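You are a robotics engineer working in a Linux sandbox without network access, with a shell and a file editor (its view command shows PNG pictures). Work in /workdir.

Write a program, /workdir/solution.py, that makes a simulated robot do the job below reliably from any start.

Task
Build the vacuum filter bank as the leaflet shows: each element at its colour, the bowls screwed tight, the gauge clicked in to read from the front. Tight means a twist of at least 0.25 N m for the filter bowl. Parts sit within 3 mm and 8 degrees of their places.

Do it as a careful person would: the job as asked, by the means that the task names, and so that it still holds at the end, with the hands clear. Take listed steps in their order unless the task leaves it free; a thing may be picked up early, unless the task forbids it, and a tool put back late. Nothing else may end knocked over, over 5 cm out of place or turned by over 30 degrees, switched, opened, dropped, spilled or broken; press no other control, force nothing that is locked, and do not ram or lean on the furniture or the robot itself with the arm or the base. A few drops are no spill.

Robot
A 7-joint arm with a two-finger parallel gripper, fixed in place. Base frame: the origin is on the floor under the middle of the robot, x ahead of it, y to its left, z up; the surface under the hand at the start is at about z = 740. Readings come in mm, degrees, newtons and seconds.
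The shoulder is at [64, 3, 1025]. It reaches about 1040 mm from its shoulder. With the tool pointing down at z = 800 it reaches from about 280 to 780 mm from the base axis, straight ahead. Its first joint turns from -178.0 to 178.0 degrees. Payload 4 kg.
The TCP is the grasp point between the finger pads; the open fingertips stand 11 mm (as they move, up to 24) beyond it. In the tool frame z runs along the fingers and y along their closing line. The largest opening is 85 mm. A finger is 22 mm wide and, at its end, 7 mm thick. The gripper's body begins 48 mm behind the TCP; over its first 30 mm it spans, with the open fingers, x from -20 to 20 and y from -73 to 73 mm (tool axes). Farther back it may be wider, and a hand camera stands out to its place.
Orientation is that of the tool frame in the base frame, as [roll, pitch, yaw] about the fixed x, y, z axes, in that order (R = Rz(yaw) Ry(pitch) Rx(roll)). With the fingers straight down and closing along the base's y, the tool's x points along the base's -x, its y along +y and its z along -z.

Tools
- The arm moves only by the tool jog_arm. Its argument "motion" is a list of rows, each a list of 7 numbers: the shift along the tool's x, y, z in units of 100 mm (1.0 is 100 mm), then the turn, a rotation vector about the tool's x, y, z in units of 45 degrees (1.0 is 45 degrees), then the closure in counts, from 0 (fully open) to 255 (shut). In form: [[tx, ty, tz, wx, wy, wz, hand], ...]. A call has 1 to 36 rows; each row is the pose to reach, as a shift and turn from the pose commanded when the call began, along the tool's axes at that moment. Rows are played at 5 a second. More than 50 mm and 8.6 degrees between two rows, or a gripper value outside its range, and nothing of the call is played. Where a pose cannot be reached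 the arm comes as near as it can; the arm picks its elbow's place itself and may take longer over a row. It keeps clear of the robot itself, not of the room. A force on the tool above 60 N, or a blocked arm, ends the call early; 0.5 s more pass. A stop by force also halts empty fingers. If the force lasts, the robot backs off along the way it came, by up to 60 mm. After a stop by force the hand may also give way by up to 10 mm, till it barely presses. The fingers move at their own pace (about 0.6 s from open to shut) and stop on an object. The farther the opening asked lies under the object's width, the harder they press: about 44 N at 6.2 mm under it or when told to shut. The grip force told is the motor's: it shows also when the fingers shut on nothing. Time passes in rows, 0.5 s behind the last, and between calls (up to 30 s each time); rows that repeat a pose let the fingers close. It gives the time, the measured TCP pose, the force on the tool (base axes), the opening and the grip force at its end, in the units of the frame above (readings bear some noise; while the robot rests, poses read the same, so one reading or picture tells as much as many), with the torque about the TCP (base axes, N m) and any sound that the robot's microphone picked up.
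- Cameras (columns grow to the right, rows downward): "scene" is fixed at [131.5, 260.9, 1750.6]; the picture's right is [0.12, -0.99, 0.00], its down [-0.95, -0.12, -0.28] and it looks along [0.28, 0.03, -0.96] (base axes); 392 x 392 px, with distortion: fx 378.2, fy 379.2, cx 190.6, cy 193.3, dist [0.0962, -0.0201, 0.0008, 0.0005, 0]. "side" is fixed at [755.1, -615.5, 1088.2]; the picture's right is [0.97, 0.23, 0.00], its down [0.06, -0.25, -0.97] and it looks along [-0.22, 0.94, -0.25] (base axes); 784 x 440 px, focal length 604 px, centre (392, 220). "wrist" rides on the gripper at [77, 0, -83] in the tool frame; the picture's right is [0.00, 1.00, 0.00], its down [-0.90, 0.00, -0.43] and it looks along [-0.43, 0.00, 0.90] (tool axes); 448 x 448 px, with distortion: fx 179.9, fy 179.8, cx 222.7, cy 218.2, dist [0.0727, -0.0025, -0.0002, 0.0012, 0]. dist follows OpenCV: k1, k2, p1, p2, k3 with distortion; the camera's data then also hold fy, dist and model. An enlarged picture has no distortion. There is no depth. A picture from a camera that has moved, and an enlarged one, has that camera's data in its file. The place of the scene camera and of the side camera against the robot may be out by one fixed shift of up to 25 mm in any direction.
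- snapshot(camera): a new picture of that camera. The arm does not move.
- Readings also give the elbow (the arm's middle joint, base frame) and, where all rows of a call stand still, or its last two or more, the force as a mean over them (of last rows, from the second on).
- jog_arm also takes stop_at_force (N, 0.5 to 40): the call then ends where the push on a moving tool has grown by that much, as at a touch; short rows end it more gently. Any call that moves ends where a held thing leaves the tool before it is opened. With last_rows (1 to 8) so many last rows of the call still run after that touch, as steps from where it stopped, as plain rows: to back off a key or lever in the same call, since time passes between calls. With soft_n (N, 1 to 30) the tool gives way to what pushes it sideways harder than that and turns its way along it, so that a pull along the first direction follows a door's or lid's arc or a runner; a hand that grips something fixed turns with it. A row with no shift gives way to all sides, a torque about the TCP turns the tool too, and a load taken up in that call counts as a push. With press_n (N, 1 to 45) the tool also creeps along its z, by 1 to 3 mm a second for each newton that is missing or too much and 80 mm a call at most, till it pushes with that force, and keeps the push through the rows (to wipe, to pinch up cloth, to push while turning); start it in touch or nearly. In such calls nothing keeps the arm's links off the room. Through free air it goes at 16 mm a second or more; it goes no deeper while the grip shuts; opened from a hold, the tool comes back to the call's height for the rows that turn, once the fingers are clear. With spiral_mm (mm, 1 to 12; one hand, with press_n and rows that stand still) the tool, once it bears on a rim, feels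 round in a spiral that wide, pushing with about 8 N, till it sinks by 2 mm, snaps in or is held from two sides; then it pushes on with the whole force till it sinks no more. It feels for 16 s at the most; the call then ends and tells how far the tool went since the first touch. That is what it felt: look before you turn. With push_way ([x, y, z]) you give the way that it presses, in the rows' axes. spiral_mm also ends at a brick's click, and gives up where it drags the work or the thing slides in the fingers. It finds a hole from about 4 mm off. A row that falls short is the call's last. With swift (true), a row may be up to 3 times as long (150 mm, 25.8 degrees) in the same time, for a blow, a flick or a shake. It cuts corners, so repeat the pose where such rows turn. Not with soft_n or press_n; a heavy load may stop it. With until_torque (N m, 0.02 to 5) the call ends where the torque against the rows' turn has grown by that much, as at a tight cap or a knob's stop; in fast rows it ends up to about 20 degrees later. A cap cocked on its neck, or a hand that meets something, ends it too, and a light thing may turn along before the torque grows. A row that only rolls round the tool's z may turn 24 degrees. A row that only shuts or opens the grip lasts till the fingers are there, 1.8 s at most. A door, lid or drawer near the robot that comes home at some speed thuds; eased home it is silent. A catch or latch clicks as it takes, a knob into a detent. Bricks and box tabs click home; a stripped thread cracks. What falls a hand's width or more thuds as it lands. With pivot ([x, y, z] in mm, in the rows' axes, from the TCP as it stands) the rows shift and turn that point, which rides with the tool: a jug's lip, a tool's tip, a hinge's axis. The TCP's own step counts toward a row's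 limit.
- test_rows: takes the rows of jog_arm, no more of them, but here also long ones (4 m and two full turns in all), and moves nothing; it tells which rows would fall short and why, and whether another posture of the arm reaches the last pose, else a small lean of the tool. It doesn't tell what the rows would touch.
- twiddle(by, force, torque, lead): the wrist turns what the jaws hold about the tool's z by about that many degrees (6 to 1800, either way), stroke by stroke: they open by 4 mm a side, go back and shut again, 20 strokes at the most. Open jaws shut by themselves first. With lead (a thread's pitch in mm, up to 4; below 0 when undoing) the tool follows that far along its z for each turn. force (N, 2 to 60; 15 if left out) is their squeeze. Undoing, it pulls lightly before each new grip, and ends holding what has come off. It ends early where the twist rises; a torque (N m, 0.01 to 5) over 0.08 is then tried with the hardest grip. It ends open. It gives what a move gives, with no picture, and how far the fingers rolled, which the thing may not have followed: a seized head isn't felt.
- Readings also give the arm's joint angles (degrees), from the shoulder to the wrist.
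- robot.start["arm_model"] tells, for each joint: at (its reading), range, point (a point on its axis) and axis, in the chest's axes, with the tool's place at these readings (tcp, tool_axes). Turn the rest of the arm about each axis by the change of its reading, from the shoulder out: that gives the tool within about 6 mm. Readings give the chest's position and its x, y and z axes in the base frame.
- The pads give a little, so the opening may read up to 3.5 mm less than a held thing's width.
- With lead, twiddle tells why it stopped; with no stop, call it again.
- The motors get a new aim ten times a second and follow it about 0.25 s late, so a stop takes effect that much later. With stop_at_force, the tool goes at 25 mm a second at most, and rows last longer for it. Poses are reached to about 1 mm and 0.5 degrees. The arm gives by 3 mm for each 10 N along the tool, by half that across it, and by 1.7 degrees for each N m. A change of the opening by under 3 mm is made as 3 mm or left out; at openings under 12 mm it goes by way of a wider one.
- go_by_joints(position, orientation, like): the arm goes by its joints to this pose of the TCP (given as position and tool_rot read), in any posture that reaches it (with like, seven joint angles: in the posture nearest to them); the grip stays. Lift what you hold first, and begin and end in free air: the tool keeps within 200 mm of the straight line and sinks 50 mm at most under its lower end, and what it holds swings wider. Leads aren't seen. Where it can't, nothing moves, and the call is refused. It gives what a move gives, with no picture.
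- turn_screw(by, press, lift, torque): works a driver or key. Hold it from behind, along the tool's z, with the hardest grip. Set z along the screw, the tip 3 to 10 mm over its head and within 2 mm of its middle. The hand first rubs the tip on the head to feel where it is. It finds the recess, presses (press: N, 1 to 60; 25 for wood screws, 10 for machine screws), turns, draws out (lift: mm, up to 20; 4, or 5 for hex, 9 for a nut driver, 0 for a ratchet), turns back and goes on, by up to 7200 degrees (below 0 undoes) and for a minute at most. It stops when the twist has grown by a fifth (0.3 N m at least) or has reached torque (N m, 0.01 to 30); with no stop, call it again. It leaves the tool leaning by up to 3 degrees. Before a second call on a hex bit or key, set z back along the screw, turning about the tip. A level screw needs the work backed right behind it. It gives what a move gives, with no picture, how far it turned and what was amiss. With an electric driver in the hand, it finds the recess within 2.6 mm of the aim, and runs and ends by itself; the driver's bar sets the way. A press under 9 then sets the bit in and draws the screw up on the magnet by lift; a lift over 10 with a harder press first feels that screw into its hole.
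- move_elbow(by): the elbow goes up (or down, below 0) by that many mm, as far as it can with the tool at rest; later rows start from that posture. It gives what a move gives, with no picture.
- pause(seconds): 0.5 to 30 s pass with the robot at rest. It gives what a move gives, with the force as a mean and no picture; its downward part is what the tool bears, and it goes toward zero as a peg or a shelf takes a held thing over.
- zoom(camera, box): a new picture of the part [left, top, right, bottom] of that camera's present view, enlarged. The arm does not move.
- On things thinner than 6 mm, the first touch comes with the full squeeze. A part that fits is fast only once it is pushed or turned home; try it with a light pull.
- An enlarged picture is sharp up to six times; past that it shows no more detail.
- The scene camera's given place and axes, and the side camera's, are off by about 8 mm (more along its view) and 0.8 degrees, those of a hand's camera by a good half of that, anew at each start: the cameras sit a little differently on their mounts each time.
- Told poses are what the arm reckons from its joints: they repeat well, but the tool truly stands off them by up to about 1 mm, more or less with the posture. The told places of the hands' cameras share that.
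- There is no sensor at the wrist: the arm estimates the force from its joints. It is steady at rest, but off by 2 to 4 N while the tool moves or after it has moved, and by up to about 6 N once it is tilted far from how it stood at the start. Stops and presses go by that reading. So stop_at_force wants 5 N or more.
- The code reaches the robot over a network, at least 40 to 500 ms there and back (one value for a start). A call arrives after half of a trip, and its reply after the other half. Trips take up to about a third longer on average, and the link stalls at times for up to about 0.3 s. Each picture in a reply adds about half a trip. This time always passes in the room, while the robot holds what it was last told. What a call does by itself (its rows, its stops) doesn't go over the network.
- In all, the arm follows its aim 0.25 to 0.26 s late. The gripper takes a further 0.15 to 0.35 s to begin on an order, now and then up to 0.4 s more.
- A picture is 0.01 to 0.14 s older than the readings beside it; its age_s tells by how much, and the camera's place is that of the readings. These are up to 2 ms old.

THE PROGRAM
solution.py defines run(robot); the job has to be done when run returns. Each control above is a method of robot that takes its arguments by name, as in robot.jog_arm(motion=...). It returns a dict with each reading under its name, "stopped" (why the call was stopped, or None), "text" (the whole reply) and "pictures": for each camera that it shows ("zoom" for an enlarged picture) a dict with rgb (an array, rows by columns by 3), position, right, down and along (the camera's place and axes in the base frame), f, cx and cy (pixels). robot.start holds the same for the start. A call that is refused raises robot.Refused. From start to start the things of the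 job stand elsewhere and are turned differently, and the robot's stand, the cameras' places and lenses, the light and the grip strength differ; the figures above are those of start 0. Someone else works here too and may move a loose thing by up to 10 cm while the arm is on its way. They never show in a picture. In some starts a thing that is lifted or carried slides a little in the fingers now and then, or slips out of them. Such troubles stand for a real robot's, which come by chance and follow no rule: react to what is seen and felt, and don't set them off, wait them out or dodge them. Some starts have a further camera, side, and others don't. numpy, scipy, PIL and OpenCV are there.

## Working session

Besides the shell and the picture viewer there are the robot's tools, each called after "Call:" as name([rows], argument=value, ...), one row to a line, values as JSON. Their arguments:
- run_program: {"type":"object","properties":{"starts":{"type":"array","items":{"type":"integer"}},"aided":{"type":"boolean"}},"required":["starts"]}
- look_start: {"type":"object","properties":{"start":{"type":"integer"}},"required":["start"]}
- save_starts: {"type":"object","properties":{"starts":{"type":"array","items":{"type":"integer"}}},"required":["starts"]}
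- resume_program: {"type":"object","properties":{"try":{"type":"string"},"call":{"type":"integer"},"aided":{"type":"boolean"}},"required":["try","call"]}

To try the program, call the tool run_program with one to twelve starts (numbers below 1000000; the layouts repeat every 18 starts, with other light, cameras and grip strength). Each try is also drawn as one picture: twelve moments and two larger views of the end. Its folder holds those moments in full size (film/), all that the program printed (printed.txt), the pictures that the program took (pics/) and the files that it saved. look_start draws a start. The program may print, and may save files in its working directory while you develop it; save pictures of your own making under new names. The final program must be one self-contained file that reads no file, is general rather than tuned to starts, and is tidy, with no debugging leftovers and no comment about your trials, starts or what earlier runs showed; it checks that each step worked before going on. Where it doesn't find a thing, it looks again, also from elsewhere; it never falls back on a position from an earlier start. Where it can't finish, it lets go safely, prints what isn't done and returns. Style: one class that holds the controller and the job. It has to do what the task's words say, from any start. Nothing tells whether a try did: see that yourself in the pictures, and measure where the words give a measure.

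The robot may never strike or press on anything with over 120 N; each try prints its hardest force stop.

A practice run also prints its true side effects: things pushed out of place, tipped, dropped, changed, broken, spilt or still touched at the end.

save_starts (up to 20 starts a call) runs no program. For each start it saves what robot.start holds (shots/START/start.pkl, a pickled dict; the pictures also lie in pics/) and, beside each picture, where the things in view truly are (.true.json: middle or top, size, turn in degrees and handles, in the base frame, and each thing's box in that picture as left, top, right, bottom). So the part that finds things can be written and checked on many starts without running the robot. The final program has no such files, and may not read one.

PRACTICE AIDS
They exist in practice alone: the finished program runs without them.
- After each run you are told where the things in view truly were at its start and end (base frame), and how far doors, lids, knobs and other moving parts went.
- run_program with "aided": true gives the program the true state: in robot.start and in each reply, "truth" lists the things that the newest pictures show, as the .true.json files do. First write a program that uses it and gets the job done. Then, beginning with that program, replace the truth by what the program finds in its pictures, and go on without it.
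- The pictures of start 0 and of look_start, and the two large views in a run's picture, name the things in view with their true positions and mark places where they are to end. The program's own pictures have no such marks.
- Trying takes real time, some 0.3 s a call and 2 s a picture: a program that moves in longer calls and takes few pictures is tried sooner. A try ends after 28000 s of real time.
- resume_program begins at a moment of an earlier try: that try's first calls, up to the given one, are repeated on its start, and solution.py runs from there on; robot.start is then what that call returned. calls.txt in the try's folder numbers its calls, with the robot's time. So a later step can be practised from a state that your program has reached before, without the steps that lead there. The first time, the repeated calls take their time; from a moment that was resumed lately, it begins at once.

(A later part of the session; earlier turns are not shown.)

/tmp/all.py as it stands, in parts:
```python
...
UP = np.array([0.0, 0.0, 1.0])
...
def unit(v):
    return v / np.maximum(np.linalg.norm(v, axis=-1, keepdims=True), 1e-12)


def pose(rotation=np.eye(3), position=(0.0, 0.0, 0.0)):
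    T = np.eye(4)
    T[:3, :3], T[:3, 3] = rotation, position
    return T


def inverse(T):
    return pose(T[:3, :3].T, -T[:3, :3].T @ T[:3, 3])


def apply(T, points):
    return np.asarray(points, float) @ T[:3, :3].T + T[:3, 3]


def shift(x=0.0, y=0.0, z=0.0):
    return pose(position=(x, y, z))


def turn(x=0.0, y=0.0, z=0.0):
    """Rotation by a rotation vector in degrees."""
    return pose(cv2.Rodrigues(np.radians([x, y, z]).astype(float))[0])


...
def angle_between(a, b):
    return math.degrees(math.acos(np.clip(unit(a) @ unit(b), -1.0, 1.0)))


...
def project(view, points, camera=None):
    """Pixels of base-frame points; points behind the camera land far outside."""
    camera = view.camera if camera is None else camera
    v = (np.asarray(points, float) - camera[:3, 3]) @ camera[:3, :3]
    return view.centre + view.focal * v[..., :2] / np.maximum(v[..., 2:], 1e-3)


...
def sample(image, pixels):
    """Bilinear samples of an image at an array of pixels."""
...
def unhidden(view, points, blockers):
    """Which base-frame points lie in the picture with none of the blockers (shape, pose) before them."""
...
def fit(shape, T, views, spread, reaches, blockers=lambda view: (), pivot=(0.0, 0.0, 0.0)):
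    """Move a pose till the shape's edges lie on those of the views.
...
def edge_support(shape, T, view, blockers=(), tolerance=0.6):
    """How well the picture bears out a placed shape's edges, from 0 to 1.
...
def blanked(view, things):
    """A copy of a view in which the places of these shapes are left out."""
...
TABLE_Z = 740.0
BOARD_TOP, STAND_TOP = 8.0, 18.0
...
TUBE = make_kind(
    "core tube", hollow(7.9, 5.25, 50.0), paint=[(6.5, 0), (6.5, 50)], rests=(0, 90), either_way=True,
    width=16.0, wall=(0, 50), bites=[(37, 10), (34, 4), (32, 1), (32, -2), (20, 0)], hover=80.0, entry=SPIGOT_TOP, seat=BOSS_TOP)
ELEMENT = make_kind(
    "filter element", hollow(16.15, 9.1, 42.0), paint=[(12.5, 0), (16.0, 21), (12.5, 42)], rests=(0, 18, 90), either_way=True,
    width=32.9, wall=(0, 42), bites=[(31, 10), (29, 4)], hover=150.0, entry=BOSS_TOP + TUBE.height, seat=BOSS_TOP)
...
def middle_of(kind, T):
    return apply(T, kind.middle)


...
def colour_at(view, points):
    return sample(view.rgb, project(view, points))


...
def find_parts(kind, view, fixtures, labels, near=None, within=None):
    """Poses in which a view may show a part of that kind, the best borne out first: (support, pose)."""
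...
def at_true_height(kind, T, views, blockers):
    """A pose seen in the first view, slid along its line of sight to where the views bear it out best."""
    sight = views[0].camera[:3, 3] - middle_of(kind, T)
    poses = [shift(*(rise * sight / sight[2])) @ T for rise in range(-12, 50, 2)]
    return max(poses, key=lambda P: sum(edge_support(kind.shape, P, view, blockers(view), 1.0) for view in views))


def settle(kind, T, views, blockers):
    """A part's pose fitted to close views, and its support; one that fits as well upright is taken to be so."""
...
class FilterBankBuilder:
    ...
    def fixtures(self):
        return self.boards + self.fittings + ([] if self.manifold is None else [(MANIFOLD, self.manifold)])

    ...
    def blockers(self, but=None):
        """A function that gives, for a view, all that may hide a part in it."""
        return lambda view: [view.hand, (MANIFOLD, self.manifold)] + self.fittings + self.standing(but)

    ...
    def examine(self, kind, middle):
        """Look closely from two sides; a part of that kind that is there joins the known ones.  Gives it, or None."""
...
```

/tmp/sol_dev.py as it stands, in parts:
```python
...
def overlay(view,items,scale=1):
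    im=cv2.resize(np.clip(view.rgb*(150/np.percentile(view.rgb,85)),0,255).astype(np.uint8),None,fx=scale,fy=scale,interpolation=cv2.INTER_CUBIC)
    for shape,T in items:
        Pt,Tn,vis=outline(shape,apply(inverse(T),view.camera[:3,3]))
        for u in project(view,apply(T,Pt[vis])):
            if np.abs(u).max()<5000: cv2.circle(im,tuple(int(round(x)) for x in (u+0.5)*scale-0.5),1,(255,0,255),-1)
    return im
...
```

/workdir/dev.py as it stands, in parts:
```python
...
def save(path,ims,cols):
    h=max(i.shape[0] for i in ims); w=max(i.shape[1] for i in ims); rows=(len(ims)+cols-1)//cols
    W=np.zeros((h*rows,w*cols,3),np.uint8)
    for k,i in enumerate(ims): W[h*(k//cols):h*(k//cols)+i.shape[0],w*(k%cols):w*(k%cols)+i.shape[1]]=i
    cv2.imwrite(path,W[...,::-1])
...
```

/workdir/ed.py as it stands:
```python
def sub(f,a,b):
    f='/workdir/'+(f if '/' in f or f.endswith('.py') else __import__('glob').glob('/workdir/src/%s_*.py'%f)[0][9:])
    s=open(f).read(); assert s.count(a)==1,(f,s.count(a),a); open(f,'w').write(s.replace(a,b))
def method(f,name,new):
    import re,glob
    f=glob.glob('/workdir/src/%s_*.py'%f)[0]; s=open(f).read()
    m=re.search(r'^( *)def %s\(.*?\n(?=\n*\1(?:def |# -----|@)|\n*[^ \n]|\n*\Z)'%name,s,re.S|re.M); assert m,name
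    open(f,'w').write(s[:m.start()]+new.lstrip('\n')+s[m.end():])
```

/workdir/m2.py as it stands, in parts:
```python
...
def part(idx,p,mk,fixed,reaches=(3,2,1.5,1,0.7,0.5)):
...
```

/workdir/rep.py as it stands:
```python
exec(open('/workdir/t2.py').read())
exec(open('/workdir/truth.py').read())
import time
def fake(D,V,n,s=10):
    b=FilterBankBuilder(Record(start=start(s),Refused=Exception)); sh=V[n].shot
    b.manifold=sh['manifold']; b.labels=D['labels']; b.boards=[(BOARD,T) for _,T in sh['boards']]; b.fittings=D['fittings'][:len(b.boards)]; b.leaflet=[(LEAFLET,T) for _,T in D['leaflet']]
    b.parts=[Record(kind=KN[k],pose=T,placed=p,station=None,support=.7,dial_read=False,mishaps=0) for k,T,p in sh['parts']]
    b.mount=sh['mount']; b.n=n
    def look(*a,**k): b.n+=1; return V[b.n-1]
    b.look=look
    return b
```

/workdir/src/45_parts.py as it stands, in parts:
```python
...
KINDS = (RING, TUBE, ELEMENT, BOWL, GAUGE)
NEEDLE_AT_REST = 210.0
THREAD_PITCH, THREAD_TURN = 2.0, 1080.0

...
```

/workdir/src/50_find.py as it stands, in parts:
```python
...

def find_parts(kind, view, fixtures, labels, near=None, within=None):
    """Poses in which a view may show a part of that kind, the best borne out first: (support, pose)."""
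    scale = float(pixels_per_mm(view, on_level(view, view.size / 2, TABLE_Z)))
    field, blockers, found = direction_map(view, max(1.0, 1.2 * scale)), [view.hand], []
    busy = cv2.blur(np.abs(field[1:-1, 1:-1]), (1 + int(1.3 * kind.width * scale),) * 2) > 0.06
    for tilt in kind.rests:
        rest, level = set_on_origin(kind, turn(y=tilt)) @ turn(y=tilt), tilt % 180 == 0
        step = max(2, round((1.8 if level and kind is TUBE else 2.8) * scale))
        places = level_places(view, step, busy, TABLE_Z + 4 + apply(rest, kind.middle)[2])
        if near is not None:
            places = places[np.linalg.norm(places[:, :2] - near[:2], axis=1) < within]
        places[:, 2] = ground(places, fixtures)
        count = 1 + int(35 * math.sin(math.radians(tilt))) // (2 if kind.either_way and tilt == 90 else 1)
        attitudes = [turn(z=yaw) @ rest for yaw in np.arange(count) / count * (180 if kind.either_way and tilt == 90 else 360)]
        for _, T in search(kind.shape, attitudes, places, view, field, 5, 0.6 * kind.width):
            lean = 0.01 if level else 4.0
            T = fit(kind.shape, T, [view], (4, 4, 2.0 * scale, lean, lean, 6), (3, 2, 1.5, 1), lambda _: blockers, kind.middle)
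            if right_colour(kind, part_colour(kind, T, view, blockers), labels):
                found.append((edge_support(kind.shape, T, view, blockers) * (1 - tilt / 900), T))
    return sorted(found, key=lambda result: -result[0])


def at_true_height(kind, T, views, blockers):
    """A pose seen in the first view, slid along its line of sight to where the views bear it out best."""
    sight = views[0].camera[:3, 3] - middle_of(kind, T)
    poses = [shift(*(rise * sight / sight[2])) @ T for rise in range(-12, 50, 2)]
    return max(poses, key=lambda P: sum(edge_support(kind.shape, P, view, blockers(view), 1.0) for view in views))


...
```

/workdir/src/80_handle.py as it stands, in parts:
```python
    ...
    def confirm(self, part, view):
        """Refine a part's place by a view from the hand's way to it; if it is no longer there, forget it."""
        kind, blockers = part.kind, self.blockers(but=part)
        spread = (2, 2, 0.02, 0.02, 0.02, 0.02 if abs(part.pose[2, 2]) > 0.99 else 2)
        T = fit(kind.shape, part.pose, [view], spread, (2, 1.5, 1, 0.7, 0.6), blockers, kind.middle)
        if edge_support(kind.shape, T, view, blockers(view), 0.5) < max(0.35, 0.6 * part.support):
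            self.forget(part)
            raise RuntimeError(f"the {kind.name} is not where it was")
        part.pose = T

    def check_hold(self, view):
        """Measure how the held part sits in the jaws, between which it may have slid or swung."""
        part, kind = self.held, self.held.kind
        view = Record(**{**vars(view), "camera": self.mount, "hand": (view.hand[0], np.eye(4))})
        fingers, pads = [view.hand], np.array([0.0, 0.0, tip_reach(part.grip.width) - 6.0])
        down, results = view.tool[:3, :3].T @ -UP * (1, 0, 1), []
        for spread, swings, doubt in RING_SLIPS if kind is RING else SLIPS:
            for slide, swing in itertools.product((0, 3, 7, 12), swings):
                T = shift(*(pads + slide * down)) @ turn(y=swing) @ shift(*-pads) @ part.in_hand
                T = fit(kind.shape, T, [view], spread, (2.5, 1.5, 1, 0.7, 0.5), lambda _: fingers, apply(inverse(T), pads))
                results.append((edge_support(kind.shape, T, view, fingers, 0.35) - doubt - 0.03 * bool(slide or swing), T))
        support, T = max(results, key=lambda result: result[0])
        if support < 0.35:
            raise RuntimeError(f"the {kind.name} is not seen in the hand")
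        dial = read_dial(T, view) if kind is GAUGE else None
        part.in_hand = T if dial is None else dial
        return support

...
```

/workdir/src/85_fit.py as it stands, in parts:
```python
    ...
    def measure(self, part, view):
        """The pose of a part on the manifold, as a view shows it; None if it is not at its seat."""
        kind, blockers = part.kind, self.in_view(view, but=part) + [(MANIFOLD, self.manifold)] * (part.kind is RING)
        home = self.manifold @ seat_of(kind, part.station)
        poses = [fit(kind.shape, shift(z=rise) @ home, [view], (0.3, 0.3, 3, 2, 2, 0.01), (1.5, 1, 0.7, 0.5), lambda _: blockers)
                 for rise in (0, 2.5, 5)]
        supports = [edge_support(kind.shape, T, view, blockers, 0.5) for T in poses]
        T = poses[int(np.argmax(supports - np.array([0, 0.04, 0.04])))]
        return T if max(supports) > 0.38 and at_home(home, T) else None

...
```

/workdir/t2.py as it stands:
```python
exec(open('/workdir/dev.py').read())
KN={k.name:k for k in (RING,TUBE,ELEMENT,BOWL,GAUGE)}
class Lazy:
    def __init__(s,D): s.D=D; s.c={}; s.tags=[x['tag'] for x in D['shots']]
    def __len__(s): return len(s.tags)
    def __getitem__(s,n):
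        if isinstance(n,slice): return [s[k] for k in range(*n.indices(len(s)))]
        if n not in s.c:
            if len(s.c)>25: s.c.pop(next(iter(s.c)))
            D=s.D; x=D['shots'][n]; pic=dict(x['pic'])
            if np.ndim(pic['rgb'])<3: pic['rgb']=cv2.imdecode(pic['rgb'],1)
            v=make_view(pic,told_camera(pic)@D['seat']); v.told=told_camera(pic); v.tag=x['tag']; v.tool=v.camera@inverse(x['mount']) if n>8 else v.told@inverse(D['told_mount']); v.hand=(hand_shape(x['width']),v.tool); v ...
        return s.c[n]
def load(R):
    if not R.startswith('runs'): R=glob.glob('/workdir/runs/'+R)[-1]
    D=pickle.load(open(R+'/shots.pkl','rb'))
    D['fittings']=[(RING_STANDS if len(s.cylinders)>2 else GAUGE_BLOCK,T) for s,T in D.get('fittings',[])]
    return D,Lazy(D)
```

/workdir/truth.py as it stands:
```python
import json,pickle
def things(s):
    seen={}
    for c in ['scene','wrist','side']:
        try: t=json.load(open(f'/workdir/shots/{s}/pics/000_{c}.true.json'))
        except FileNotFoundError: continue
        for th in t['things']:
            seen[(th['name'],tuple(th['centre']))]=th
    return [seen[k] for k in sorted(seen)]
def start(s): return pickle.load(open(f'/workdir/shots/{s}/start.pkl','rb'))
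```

View /workdir/v/b.png

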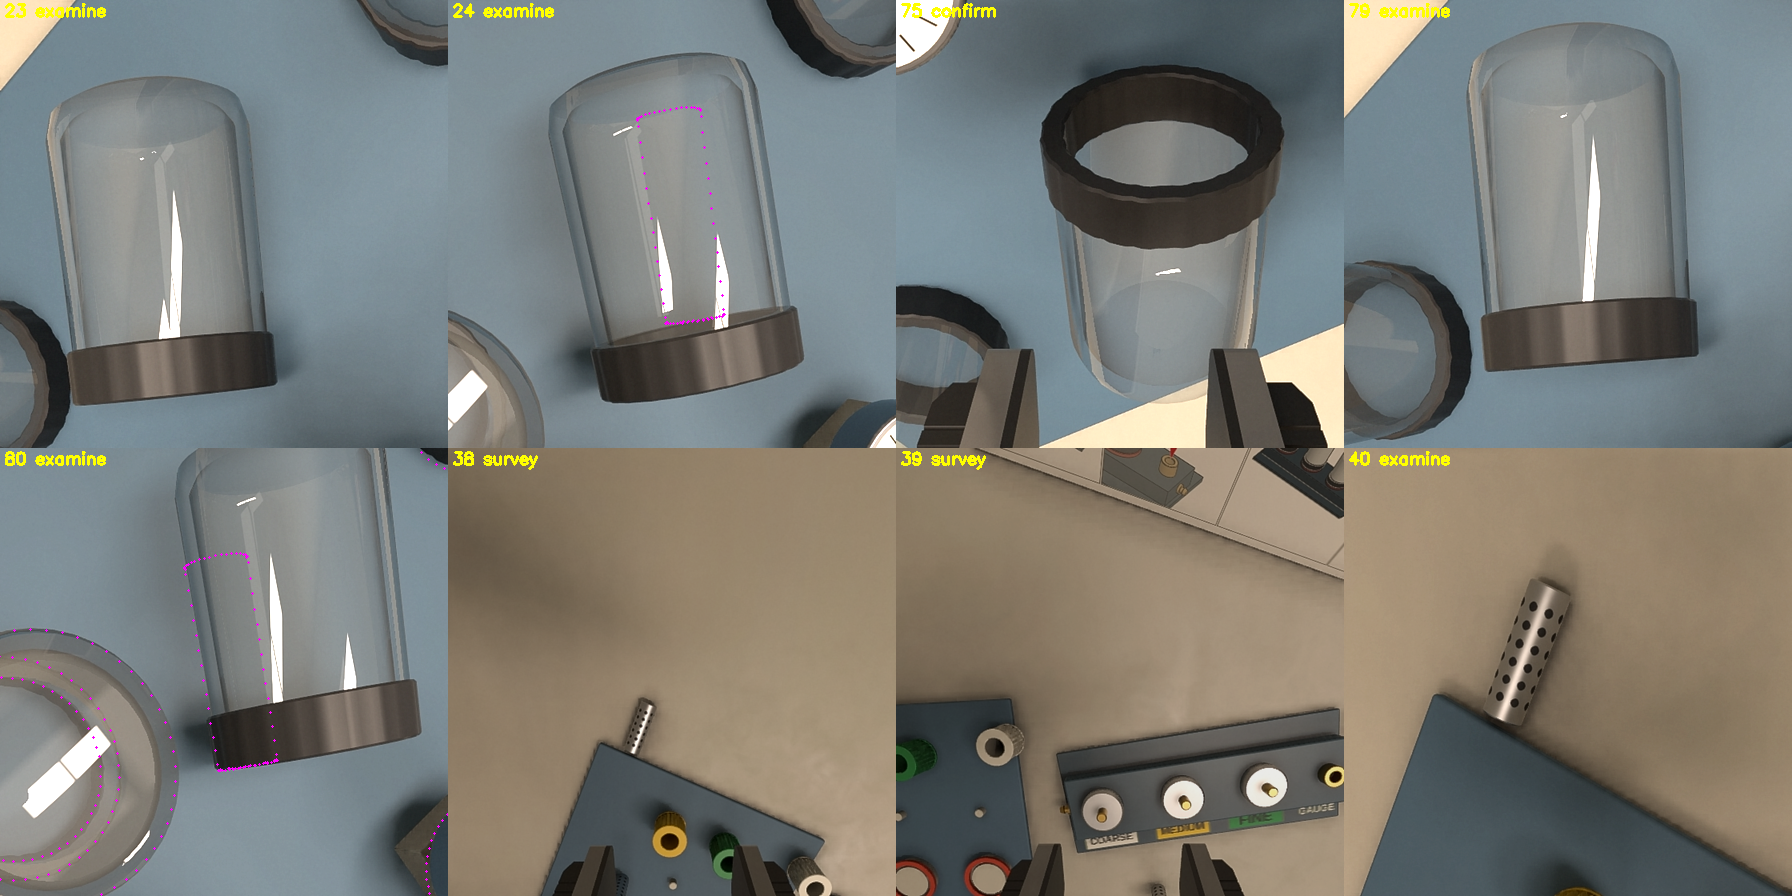

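View /workdir/v/a.png

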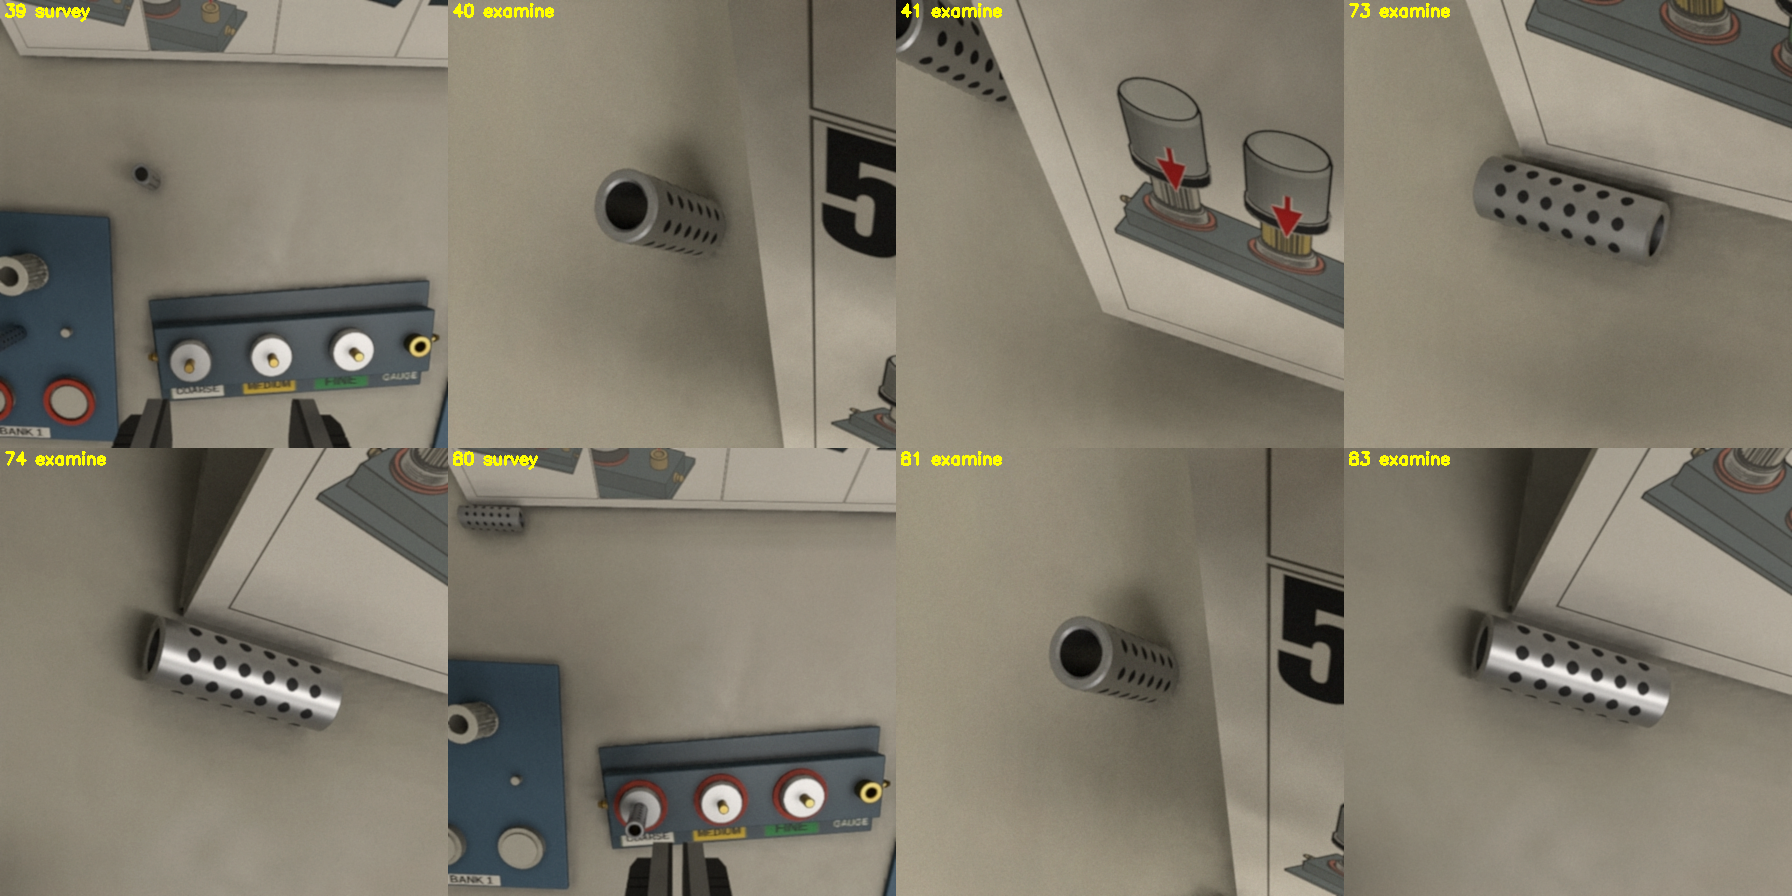

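```bash
cd /workdir && cat > /tmp/u.py <<'E'
exec(open('/workdir/rep.py').read())
D,V=load('041_start30')
b=fake(D,V,73); blockers=b.blockers()
views=[V[73],V[74]]
S=find_parts(TUBE,blanked(V[73],b.leaflet),b.fixtures(),b.labels,np.array([418,614,750.]),30.)
print([(round(s,2),middle_of(TUBE,T).round(1),T[:3,2].round(2)) for s,T in S[:5]])
F=[settle(TUBE,at_true_height(TUBE,T,views,blockers),views,blockers) for _,T in S[:5]]
print([(round(s,2),middle_of(TUBE,T).round(1),T[:3,2].round(2)) for T,s in F])
T=max(F,key=lambda r:r[1])[0]
ims=[overlay(v,[(TUBE.shape,T)]+b.leaflet,1) for v in views]
def unroll(T,v):
    eye=apply(inverse(T),v.camera[:3,3]); a=math.atan2(eye[1],eye[0])+np.radians(np.arange(-80,80.1,0.4))[:,None]; z=np.arange(-3,53,0.125)[None]
    P=np.stack([7.9*np.cos(a)+0*z,7.9*np.sin(a)+0*z,z+0*a],-1)
    return np.clip(colour_at(v,apply(T,P))*1.3,0,255).astype(np.uint8)
ims+=[unroll(T,v) for v in views]
b=fake(D,V,19)
T=[T for k,T,_ in V[23].shot['parts'] if k=='core tube']
ims+=[unroll(T[0],V[19]),unroll(T[0],V[20]),unroll(T[1],V[21]),unroll(T[1],V[22])]
save('/workdir/v/a.png',ims,4)
E
python3 /tmp/u.py
```

```text
[(0.44, array([417.4, 619.4, 741.7]), array([-0.67,  0.74,  0.1 ])), (0.34, array([431., 604., 768.]), array([0., 0., 1.])), (0.34, array([419.8, 615.5, 767. ]), array([0., 0., 1.])), (0.32, array([418.6, 592. , 748.4]), array([0.71, 0.7 , 0.05])), (0.31, array([440.3, 595.4, 761.7]), array([0., 0., 1.]))]
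[(np.float64(0.38), array([417. , 619.2, 741.8]), array([-0.68,  0.72,  0.14])), (np.float64(0.22), array([432.2, 602.7, 773. ]), array([0., 0., 1.])), (np.float64(0.22), array([420.3, 614.8, 768.6]), array([0., 0., 1.])), (np.float64(0.25), array([418.9, 591.6, 750. ]), array([0.7 , 0.71, 0.06])), (np.float64(0.22), array([439.7, 596. , 758.8]), array([0., 0., 1.]))]
```

View /workdir/v/a.png

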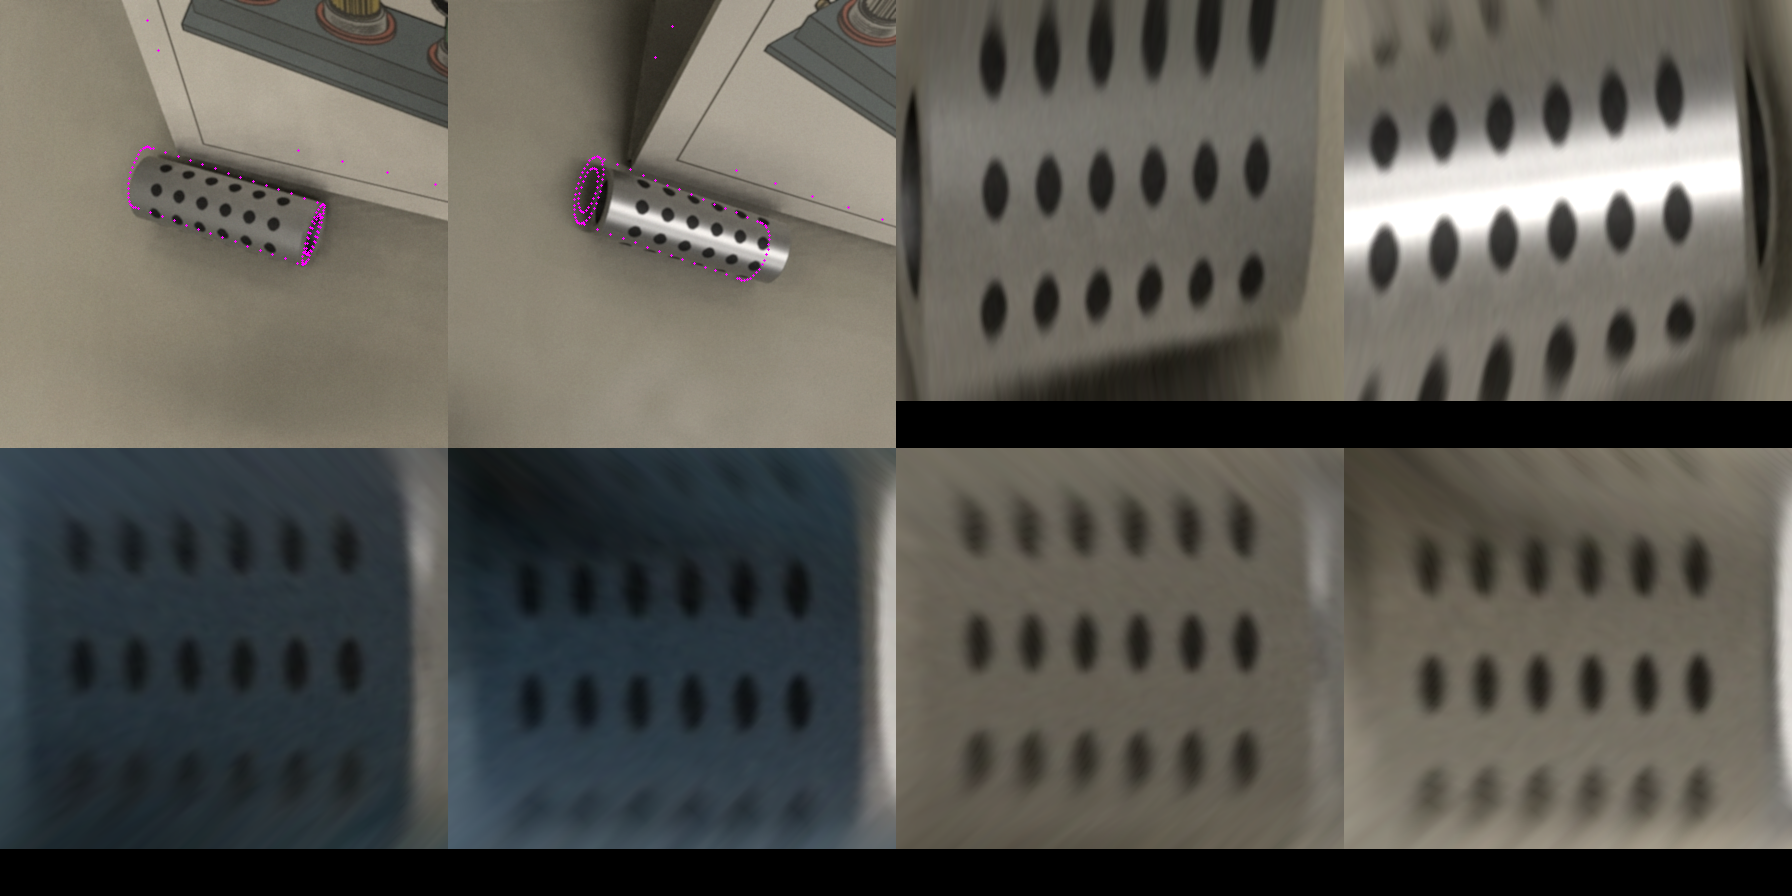

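```bash
cd /workdir && cat evs.py truth.py ed.py plan.py; ls runs | tail -30; nproc
```

```text
# survey evaluation: first-round views; everything but one part is known
exec(open('/workdir/rep.py').read())
KT={'seal ring':RING,'core tube':TUBE,'filter bowl':BOWL,'vacuum gauge':GAUGE}
for R in sys.argv[1:]:
    D,V=load(R); s=int(R.split('start')[1])
    ns=[k for k,t in enumerate(V.tags) if t=='survey'][:3]
    last=V.tags.index('confirm')
    b=fake(D,V,last); allp=list(b.parts)
    out=[]
    for kind in KINDS:
        b.parts=[p for p in allp if KINDS.index(p.kind)<KINDS.index(kind)]
        S=sorted([x for n in ns for x in find_parts(kind,b.without_known(V[n],kind),b.fixtures(),b.labels)],key=lambda x:-x[0])
        tr=[np.array(t['centre']) for t in things(s) if KT.get(t['name'],ELEMENT if 'element' in t['name'] else None) is kind]
        def best(S,c): return max([x for x,T in S if np.linalg.norm((middle_of(kind,T)-c)[:2])<14]+[0])
        def false(S): return [round(x,2) for x,T in S if all(np.linalg.norm((middle_of(kind,T)-c)[:2])>0.4*kind.width+14 for c in tr)][:3]
        b.parts=allp
        S2=sorted([x for n in ns for x in find_parts(kind,b.without_known(V[n],kind),b.fixtures(),b.labels)],key=lambda x:-x[0])
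        print(R,kind.name[-7:],'true',[round(best(S,c),2) for c in tr],'false',false(S),'left',[(round(x,2),middle_of(kind,T)[:2].round().astype(int).tolist()) for x,T in S2[:2] if x>.25],flush=True)
import json,pickle
def things(s):
    seen={}
    for c in ['scene','wrist','side']:
        try: t=json.load(open(f'/workdir/shots/{s}/pics/000_{c}.true.json'))
        except FileNotFoundError: continue
        for th in t['things']:
            seen[(th['name'],tuple(th['centre']))]=th
    return [seen[k] for k in sorted(seen)]
def start(s): return pickle.load(open(f'/workdir/shots/{s}/start.pkl','rb'))
def sub(f,a,b):
    f='/workdir/'+(f if '/' in f or f.endswith('.py') else __import__('glob').glob('/workdir/src/%s_*.py'%f)[0][9:])
    s=open(f).read(); assert s.count(a)==1,(f,s.count(a),a); open(f,'w').write(s.replace(a,b))
def method(f,name,new):
    import re,glob
    f=glob.glob('/workdir/src/%s_*.py'%f)[0]; s=open(f).read()
    m=re.search(r'^( *)def %s\(.*?\n(?=\n*\1(?:def |# -----|@)|\n*[^ \n]|\n*\Z)'%name,s,re.S|re.M); assert m,name
    open(f,'w').write(s[:m.start()]+new.lstrip('\n')+s[m.end():])
# plan every part of every layout from the truth (boards guessed from the ring row / bowls)
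exec(open('/workdir/rep.py').read())
def truth_builder(s):
    b=FilterBankBuilder(Record(start=start(s),Refused=Exception)); th=things(s)
    m=next(t for t in th if 'manifold' in t['name']); b.manifold=shift(*m['centre'][:2],740)@turn(z=m['yaw'])
    yaw=-45 if m['centre'][1]>150 else -90
    rings=np.array([t['centre'] for t in th if 'ring' in t['name']]); A=shift(*rings.mean(0)[:2],740)@turn(z=yaw)@shift(y=66)
    B=A@shift(x=600 if yaw==-45 else 620)
    bs=[t for t in th if 'board' in t['name'] and np.linalg.norm(np.array(t['centre'][:2])-A[:2,3])>200]
    if bs: B=shift(*bs[0]['centre'][:2],740)@turn(z=yaw)
    b.boards=[(BOARD,A),(BOARD,B)]; b.fittings=[(RING_STANDS,A),(GAUGE_BLOCK,B)]
    b.leaflet=[(LEAFLET,shift(*m['centre'][:2],740)@turn(z=yaw)@shift(y=225)@LEAFLET_LEAN)]
    KT={'seal ring':RING,'core tube':TUBE,'filter bowl':BOWL,'vacuum gauge':GAUGE}
    for t in th:
        k=KT.get(t['name'],ELEMENT if 'element' in t['name'] else None)
        if k: b.parts.append(Record(kind=k,pose=shift(*t['centre'])@turn(z=t['yaw'])@turn(y=t['tilt'])@shift(*-k.middle),placed=False,station=None,support=.7,dial_read=t['tilt']<30,mishaps=0))
    return b
if __name__=='__main__':
  for s in map(int,sys.argv[1:]):
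    b=truth_builder(s)
    for kind in KINDS:
        for i,p in enumerate(sorted([p for p in b.parts if p.kind is kind],key=lambda p:p.pose[2,2]<.99)):
            st=3 if kind is GAUGE else i; t=time.time()
            try:
                g=b.plan_grip(p,seat_of(kind,st))
                for _ in range(3):
                    if g.direct: break
                    ih=facing_hand(kind,inverse(g.pose)); tool=b.staging(p,ih); was=stance(b.arm,p.pose@g.pose).round()
                    p.pose=tool@ih; p.dial_read=True; g2=b.plan_grip(p,seat_of(kind,st))
                    print(s,kind.name,'from',was,'lean',g.lean,'to site',apply(inverse(b.site()),p.pose[:3,3]).round(),stance(b.arm,tool).round(),'then',g2.direct,'%.1fs'%(time.time()-t),flush=True); g=g2
                if b.seating(p,g,facing_hand(kind,inverse(g.pose)),seat_of(kind,st)) is None: print(s,kind.name,st,'NO SEATING')
            except RuntimeError as e: print(s,kind.name,p.pose[:3,3].round(),'FAIL',e,'%.1fs'%(time.time()-t))
            p.pose=b.manifold@seat_of(kind,st); p.placed=True; p.station=st
033_start10
034_start10
035_start10
036_start10
037_start10
038_start11
040_start0
040_start1
040_start10
040_start12
040_start16
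040_start2
040_start3
040_start4
040_start5
040_start6
040_start7
040_start9
041_start18
041_start20
041_start21
041_start22
041_start25
041_start26
041_start27
041_start30
041_start31
041_start32
041_start33
041_start35
2
```

```bash
cd /workdir && python3 - <<'E'
exec(open('/workdir/ed.py').read())
sub('45','NEEDLE_AT_REST = 210.0','NEEDLE_AT_REST = 210.0\nHOLE_PITCH = 6.67')
sub('50','def find_parts(','''def perforation(T, view, blockers):
    """How plainly the rows of holes of a core tube at T show, from 0 to 1; None where its side does not."""
    eye = apply(inverse(T), view.camera[:3, 3])
    angles = math.atan2(eye[1], eye[0]) + np.radians(np.arange(-50, 51, 5.0))[:, None]
    heights = np.arange(6.0, TUBE.height - 6.0, HOLE_PITCH / 8)
    points = apply(T, np.stack(np.broadcast_arrays(8.0 * np.cos(angles), 8.0 * np.sin(angles), heights), -1))
    pixels, seen = project(view, points), unhidden(view, points.reshape(-1, 3), blockers).reshape(points.shape[:2])
    seen = seen[:, :-8] & seen[:, 4:-4] & seen[:, 8:]
    if seen.mean() < 0.25 or np.linalg.norm(pixels[:, 8:] - pixels[:, :-8], axis=2).mean() < 4.5:
        return None
    tone = np.log(sample(view.rgb, pixels).mean(2) + 10.0)
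    half, full = (np.mean((tone[:, :-8] - other)[seen] ** 2) for other in (tone[:, 4:-4], tone[:, 8:]))
    return float(max(half - full, 0.0) / (half + full + 0.004))


def find_parts(''')
E
cat > /tmp/u.py <<'E'
exec(open('/workdir/rep.py').read())
def f(x): return None if x is None else round(x,2)
for R in sys.argv[1:]:
    D,V=load(R); out=[]
    for n,t in enumerate(V.tags):
        sh=D['shots'][n]
        if t in('hold','ref') and sh.get('hold',[0])[0]=='core tube':
            v=V[n]; T=v.tool@sh['hold'][1]; out.append((t[0],f(edge_support(TUBE.shape,T,v,[v.hand],.35)),f(perforation(T,v,[v.hand]))))
    print(R,'held',out)
    out=[]
    for n,t in enumerate(V.tags[:-2]):
        if t=='examine' and len(D['shots'][n+2]['parts'])>len(D['shots'][n+1]['parts']) and D['shots'][n+2]['parts'][-1][0]=='core tube':
            T=D['shots'][n+2]['parts'][-1][1]
            out.append([n,round(T[2,2],1)]+[(f(edge_support(TUBE.shape,T,v,[v.hand],.5)),f(perforation(T,v,[v.hand]))) for v in (V[n],V[n+1])])
    print('   ex',out)
E
python3 /tmp/u.py 041_start18 041_start20 041_start22 041_start25 041_start30 041_start31 041_start32 041_start35 | sed 's/np.float64//g'
```

```text
041_start18 held [('r', 0.43, 0.73), ('h', 0.47, 0.76), ('h', 0.5, 0.76), ('r', 0.62, 0.63), ('h', 0.57, 0.75), ('h', 0.6, 0.78), ('r', 0.54, 0.68), ('h', 0.49, 0.72), ('h', 0.39, 0.75)]
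   ex [[21, (1.0), (0.65, 0.97), (0.66, 0.95)], [23, (1.0), (0.72, 0.9), (0.67, 0.89)], [25, (1.0), (0.72, 0.95), (0.69, None)], [120, (0.2), (0.83, 0.15), (0.24, 0.01)]]
041_start20 held [('r', 0.65, 0.67), ('h', 0.47, 0.74), ('h', 0.61, 0.74), ('r', 0.5, 0.76), ('h', 0.59, 0.7), ('h', 0.6, 0.72), ('r', 0.48, 0.69), ('h', 0.55, 0.75), ('h', 0.48, 0.76)]
   ex [[19, (1.0), (0.55, 0.92), (0.67, 0.93)], [21, (1.0), (0.75, 0.96), (0.74, 0.95)], [23, (1.0), (0.59, 0.93), (0.61, 0.97)]]
041_start22 held [('r', 0.63, 0.8), ('h', 0.43, 0.82), ('h', 0.52, 0.8), ('r', 0.54, 0.78), ('h', 0.75, 0.84), ('h', 0.66, 0.8), ('r', 0.56, 0.81), ('h', 0.7, 0.83), ('r', 0.55, 0.77), ('r', 0.66, 0.63), ('h', 0.69, 0.82), ('r', 0.58, 0.74), ('r', 0.61, 0.72), ('h', 0.51, 0.8), ('h', 0.43, 0.82)]
   ex [[19, (1.0), (0.7, 0.91), (0.7, 0.92)], [54, (1.0), (0.76, 0.97), (0.72, 0.97)], [56, (0.0), (0.62, 0.97), (0.64, 0.98)], [86, (1.0), (0.71, 0.9), (0.73, 0.91)], [202, (0.0), (0.54, 0.97), (0.58, 0.98)], [207, (1.0), (0.62, 0.91), (0.64, 0.91)], [212, (1.0), (0.7, 0.93), (0.69, 0.92)]]
041_start25 held [('r', 0.5, 0.76), ('h', 0.51, 0.84), ('h', 0.57, 0.84), ('r', 0.48, 0.83), ('h', 0.7, 0.86), ('h', 0.63, 0.87), ('r', 0.72, 0.73), ('h', 0.71, 0.86), ('r', 0.7, 0.81), ('h', 0.55, 0.86), ('h', 0.47, 0.85)]
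   ex [[19, (1.0), (0.75, 0.95), (0.74, 0.95)], [21, (1.0), (0.72, 0.97), (0.74, 0.96)], [23, (0.0), (0.63, 0.98), (0.6, 0.98)], [69, (1.0), (0.76, 0.94), (0.74, 0.94)]]
041_start30 held [('r', 0.63, 0.5), ('h', 0.39, 0.66), ('h', 0.49, 0.65), ('r', 0.51, 0.62)]
   ex [[19, (1.0), (0.59, 0.89), (0.67, 0.88)], [21, (1.0), (0.6, 0.96), (0.73, 0.95)], [167, (0.0), (0.55, 0.98), (0.52, 0.98)]]
041_start31 held [('r', 0.65, 0.7), ('h', 0.43, 0.74), ('h', 0.47, 0.73), ('r', 0.55, 0.6), ('h', 0.69, 0.71), ('h', 0.58, 0.71), ('r', 0.49, 0.71), ('h', 0.55, 0.69), ('h', 0.47, 0.69)]
   ex [[21, (1.0), (0.66, 0.89), (0.67, 0.92)], [42, (1.0), (0.65, 0.92), (0.62, 0.95)], [52, (1.0), (0.67, 0.96), (0.69, 0.95)]]
041_start32 held [('r', 0.4, 0.84), ('h', 0.39, 0.83), ('h', 0.59, 0.84), ('r', 0.56, 0.72), ('h', 0.62, 0.87), ('h', 0.61, 0.86)]
   ex [[19, (1.0), (0.54, 0.98), (0.77, 0.96)], [21, (1.0), (0.66, 0.94), (0.7, 0.89)], [23, (0.0), (0.62, 0.0), (0.39, 0.0)], [79, (0.0), (0.59, 0.0), (0.49, 0.0)]]
041_start35 held [('r', 0.61, 0.77), ('h', 0.52, 0.83), ('h', 0.53, 0.81), ('r', 0.47, 0.83), ('h', 0.61, 0.85), ('h', 0.59, 0.87), ('r', 0.44, 0.83), ('h', 0.55, 0.77), ('r', 0.44, 0.84), ('h', 0.46, 0.85), ('h', 0.43, 0.84)]
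   ex [[19, (1.0), (0.55, 0.9), (0.64, 0.91)], [21, (1.0), (0.58, 0.96), (0.68, 0.96)], [23, (1.0), (0.65, 0.96), (0.68, 0.96)], [67, (1.0), (0.53, 0.96), (0.69, 0.96)]]
```

```bash
cd /workdir && python3 - <<'E'
exec(open('/workdir/ed.py').read())
sub('50','def find_parts(','''def part_support(kind, T, view, blockers, tolerance=0.5):
    """How well a view bears out a part at T: by its edges and, for a core tube, by its holes."""
    support = edge_support(kind.shape, T, view, blockers, tolerance)
    holes = perforation(T, view, blockers) if kind is TUBE and support > 0.15 else None
    return support if holes is None else support * min(0.3 + 1.5 * holes, 1.25)


def find_parts(''')
sub('50','''            lean = 0.01 if level else 4.0
            T = fit(kind.shape, T, [view], (4, 4, 2.0 * scale, lean, lean, 6), (3, 2, 1.5, 1), lambda _: blockers, kind.middle)
''','''            rise, lean = (2.0 * scale, 0.01) if level else (0.5, 0.5) if kind is TUBE else (2.0 * scale, 4.0)
            T = fit(kind.shape, T, [view], (4, 4, rise, lean, lean, 6), (3, 2, 1.5, 1), lambda _: blockers, kind.middle)
''')
sub('50','found.append((edge_support(kind.shape, T, view, blockers) * (1 - tilt / 900), T))','found.append((part_support(kind, T, view, blockers, 0.6) * (1 - tilt / 900), T))')
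sub('50','sum(edge_support(kind.shape, P, view, blockers(view), 1.0) for view in views))','sum(part_support(kind, P, view, blockers(view), 1.0) for view in views))')
method('50','settle','''
def at_rest(kind, T):
    """A pose turned about the part's middle to stand upright or to lie level; None if it is far from both."""
    axis, middle = T[:3, 2], middle_of(kind, T)
    goal = UP if axis[2] > 0.7 else unit(axis * (1, 1, 0))
    if angle_between(axis, goal) > 15.0 or not (goal is UP or kind in (TUBE, ELEMENT)):
        return None
    return shift(*middle) @ turn(*unit(np.cross(axis, goal)) * angle_between(axis, goal)) @ shift(*-middle) @ T


def settle(kind, T, views, blockers):
    """A part's pose fitted to close views, and its support; one that fits as well upright or level is taken to be so."""
    def support(P):
        return float(np.mean([part_support(kind, P, view, blockers(view)) for view in views]))

    free = fit(kind.shape, T, views, (5, 5, 8, 12, 12, 12), (3, 2, 1.5, 1, 0.7, 0.6), blockers, kind.middle)
    if kind.either_way and free[2, 2] < 0:
        free = free @ kind.other_way
    choices = [(support(free), free)]
    for start in (free, T):
        P = at_rest(kind, start)
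        if P is not None:
            yaw = 0.001 if P[2, 2] > 0.7 else 4.0
            P = fit(kind.shape, P, views, (2, 2, 3, 0.001, 0.001, yaw), (2, 1.5, 1, 0.7, 0.6), blockers, kind.middle)
            gaps = TABLE_Z + np.array([0.0, BOARD_TOP, STAND_TOP]) - apply(P, kind.skin)[:, 2].min()
            bonus = 0.02 + 0.05 * (angle_between(P[:3, 2], free[:3, 2]) < 2.5)
            choices.append((support(P) + bonus, shift(z=next((gap for gap in gaps if abs(gap) < 1.8), 0.0)) @ P))
    T = max(choices, key=lambda choice: choice[0])[1]
    return T, support(T)
''')
sub('80','if edge_support(kind.shape, T, view, blockers(view), 0.5) < max(0.35, 0.6 * part.support):','if part_support(kind, T, view, blockers(view)) < max(0.35, 0.5 * part.support):')
sub('80','results.append((edge_support(kind.shape, T, view, fingers, 0.35) - doubt','results.append((part_support(kind, T, view, fingers, 0.35) - doubt')
sub('85','supports = [edge_support(kind.shape, T, view, blockers, 0.5) for T in poses]','supports = [part_support(kind, T, view, blockers) for T in poses]')
E
cat > /tmp/u.py <<'E'
exec(open('/workdir/rep.py').read())
def ex(R,n,kind,m):
    D,V=load(R); b=fake(D,V,n); b.open_seats=lambda:[]
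    try: p=b.examine(kind,np.array(m,float))
    except Exception as e: print(R,n,e); return
    print(R,n,m,'->',p and (middle_of(kind,p.pose).round(1),p.pose[:3,2].round(2),round(p.support,2)),b.n-n)
ex('041_start30',73,TUBE,[418,614,750])
ex('041_start30',82,TUBE,[420,618,747])
ex('041_start30',140,TUBE,[417,615,747])
ex('041_start32',23,TUBE,[703,59,756])
ex('041_start32',79,TUBE,[692,78,755])
ex('041_start32',19,TUBE,[356,211,763])
ex('041_start32',40,TUBE,[268,648,748])
ex('041_start22',94,TUBE,[309,554,755])
ex('041_start22',56,TUBE,[309,554,755])
E
python3 /tmp/u.py; ./lg 041_start22 60 1900 150 | grep  "examine core\|TROUBLE"| head -40; python3 evs.py 041_start32 041_start30 041_start22 041_start25| grep tube
```

```text
041_start30 73 [418, 614, 750] -> (array([418.3, 618.3, 744.9]), array([-0.67,  0.75,  0.  ]), 0.5) 2
041_start30 82 [420, 618, 747] -> (array([418.9, 616.6, 747.9]), array([ 0.74, -0.68, -0.  ]), 0.5) 2
041_start30 140 [417, 615, 747] -> None 2
041_start32 23 [703, 59, 756] -> None 1
041_start32 79 [692, 78, 755] -> None 1
041_start32 19 [356, 211, 763] -> (array([351.3, 211.3, 765. ]), array([ 0., -0.,  1.]), 0.82) 2
041_start32 40 [268, 648, 748] -> None 2
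041_start22 94 [309, 554, 755] -> None 2
041_start22 56 [309, 554, 755] -> None 1
[ 141 c44 #20] examine core tube [200. 623. 771.] -> ([199.7, 622.8, 773.0], 'tilt', 0.0, 0.7, None, False, False)
[ 148 c46 #21] examine core tube [587. 239. 756.] -> None
[ 154 c50 #23] examine core tube [623. 266. 755.] -> None
[ 164 c54 #25] examine core tube [340. 547. 774.] -> None
[ 170 c56 #26] examine core tube [285. 201. 748.] -> None
[ 296 c96 #46] examine core tube [ 40. 446. 749.] -> None
[ 304 c100 #48] examine core tube [236. 247. 765.] -> None
[ 338 c114 #55] examine core tube [392. 607. 763.] -> ([390.7, 607.6, 765.0], 'tilt', 0.0, 0.74, None, False, False)
[ 347 c118 #57] examine core tube [254. 731. 746.] -> ([257.1, 727.6, 747.1], 'tilt', 89.4, 0.63, None, False, False)
[ 436 c162 #67] !! TROUBLE in install : a move ended early (out of reach)
[ 617 c241 #87] examine core tube [153. 593. 773.] -> ([151.8, 593.4, 773.0], 'tilt', 0.0, 0.72, None, False, False)
[ 636 c249 #89] !! TROUBLE in install : the core tube has left the hand
[ 646 c255 #92] examine core tube [376. 531. 747.] -> None
[ 651 c257 #93] examine core tube [366. 473. 755.] -> None
[ 658 c261 #95] examine core tube [310. 555. 756.] -> None
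[ 676 c269 #99] examine core tube [ 77. 409. 748.] -> None
[ 684 c273 #101] examine core tube [ 42. 444. 748.] -> None
[ 694 c277 #103] examine core tube [193. 294. 748.] -> None
[ 707 c281 #105] examine core tube [211. 276. 749.] -> None
[ 717 c285 #107] examine core tube [362. 531. 748.] -> None
[ 736 c295 #112] examine core tube [377. 526. 747.] -> None
[ 747 c299 #114] examine core tube [358. 521. 748.] -> None
[ 758 c303 #116] examine core tube [-140.  626.  749.] -> None
[ 768 c307 #118] examine core tube [-14. 474. 748.] -> None
[ 777 c309 #119] examine core tube [470. 616. 748.] -> None
[ 792 c317 #123] examine core tube [788. 373. 748.] -> None
[ 803 c321 #125] examine core tube [810. 377. 748.] -> None
[ 834 c331 #129] examine core tube [-39. 495. 746.] -> None
[ 853 c337 #131] examine core tube [-26. 483. 748.] -> None
[ 862 c341 #133] examine core tube [-50. 507. 748.] -> None
[ 871 c345 #135] examine core tube [-72. 485. 748.] -> None
[ 920 c363 #143] examine core tube [322. 387. 760.] -> None
[ 928 c367 #145] examine core tube [320. 437. 779.] -> None
[ 935 c371 #147] examine core tube [302. 426. 759.] -> None
[ 943 c375 #149] examine core tube [587. 239. 756.] -> None
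[ 950 c379 #151] examine core tube [498. 286. 797.] -> None
[ 954 c381 #152] examine core tube [609. 224. 758.] -> None
[ 961 c385 #154] examine core tube [479. 244. 753.] -> None
[1129 c447 #185] examine core tube [544. 288. 754.] -> None
[1137 c451 #187] examine core tube [341. 468. 755.] -> None
041_start32 re tube true [0.79, 0, 0.82] false [0.35, 0.25, 0.24] left [(0.41, [673, 45]), (0.31, [665, 59])]
041_start30 re tube true [0.64, 0, 0.73] false [0.41, 0.24, 0.22] left [(0.26, [213, 494])]
041_start22 re tube true [0.75, 0, 0] false [0.45, 0.31, 0.3] left [(0.44, [78, 408]), (0.31, [236, 247])]
041_start25 re tube true [0.54, 0.75, 0.84] false [0.33, 0.3, 0.29] left [(0.3, [351, 131]), (0.3, [316, 577])]
```

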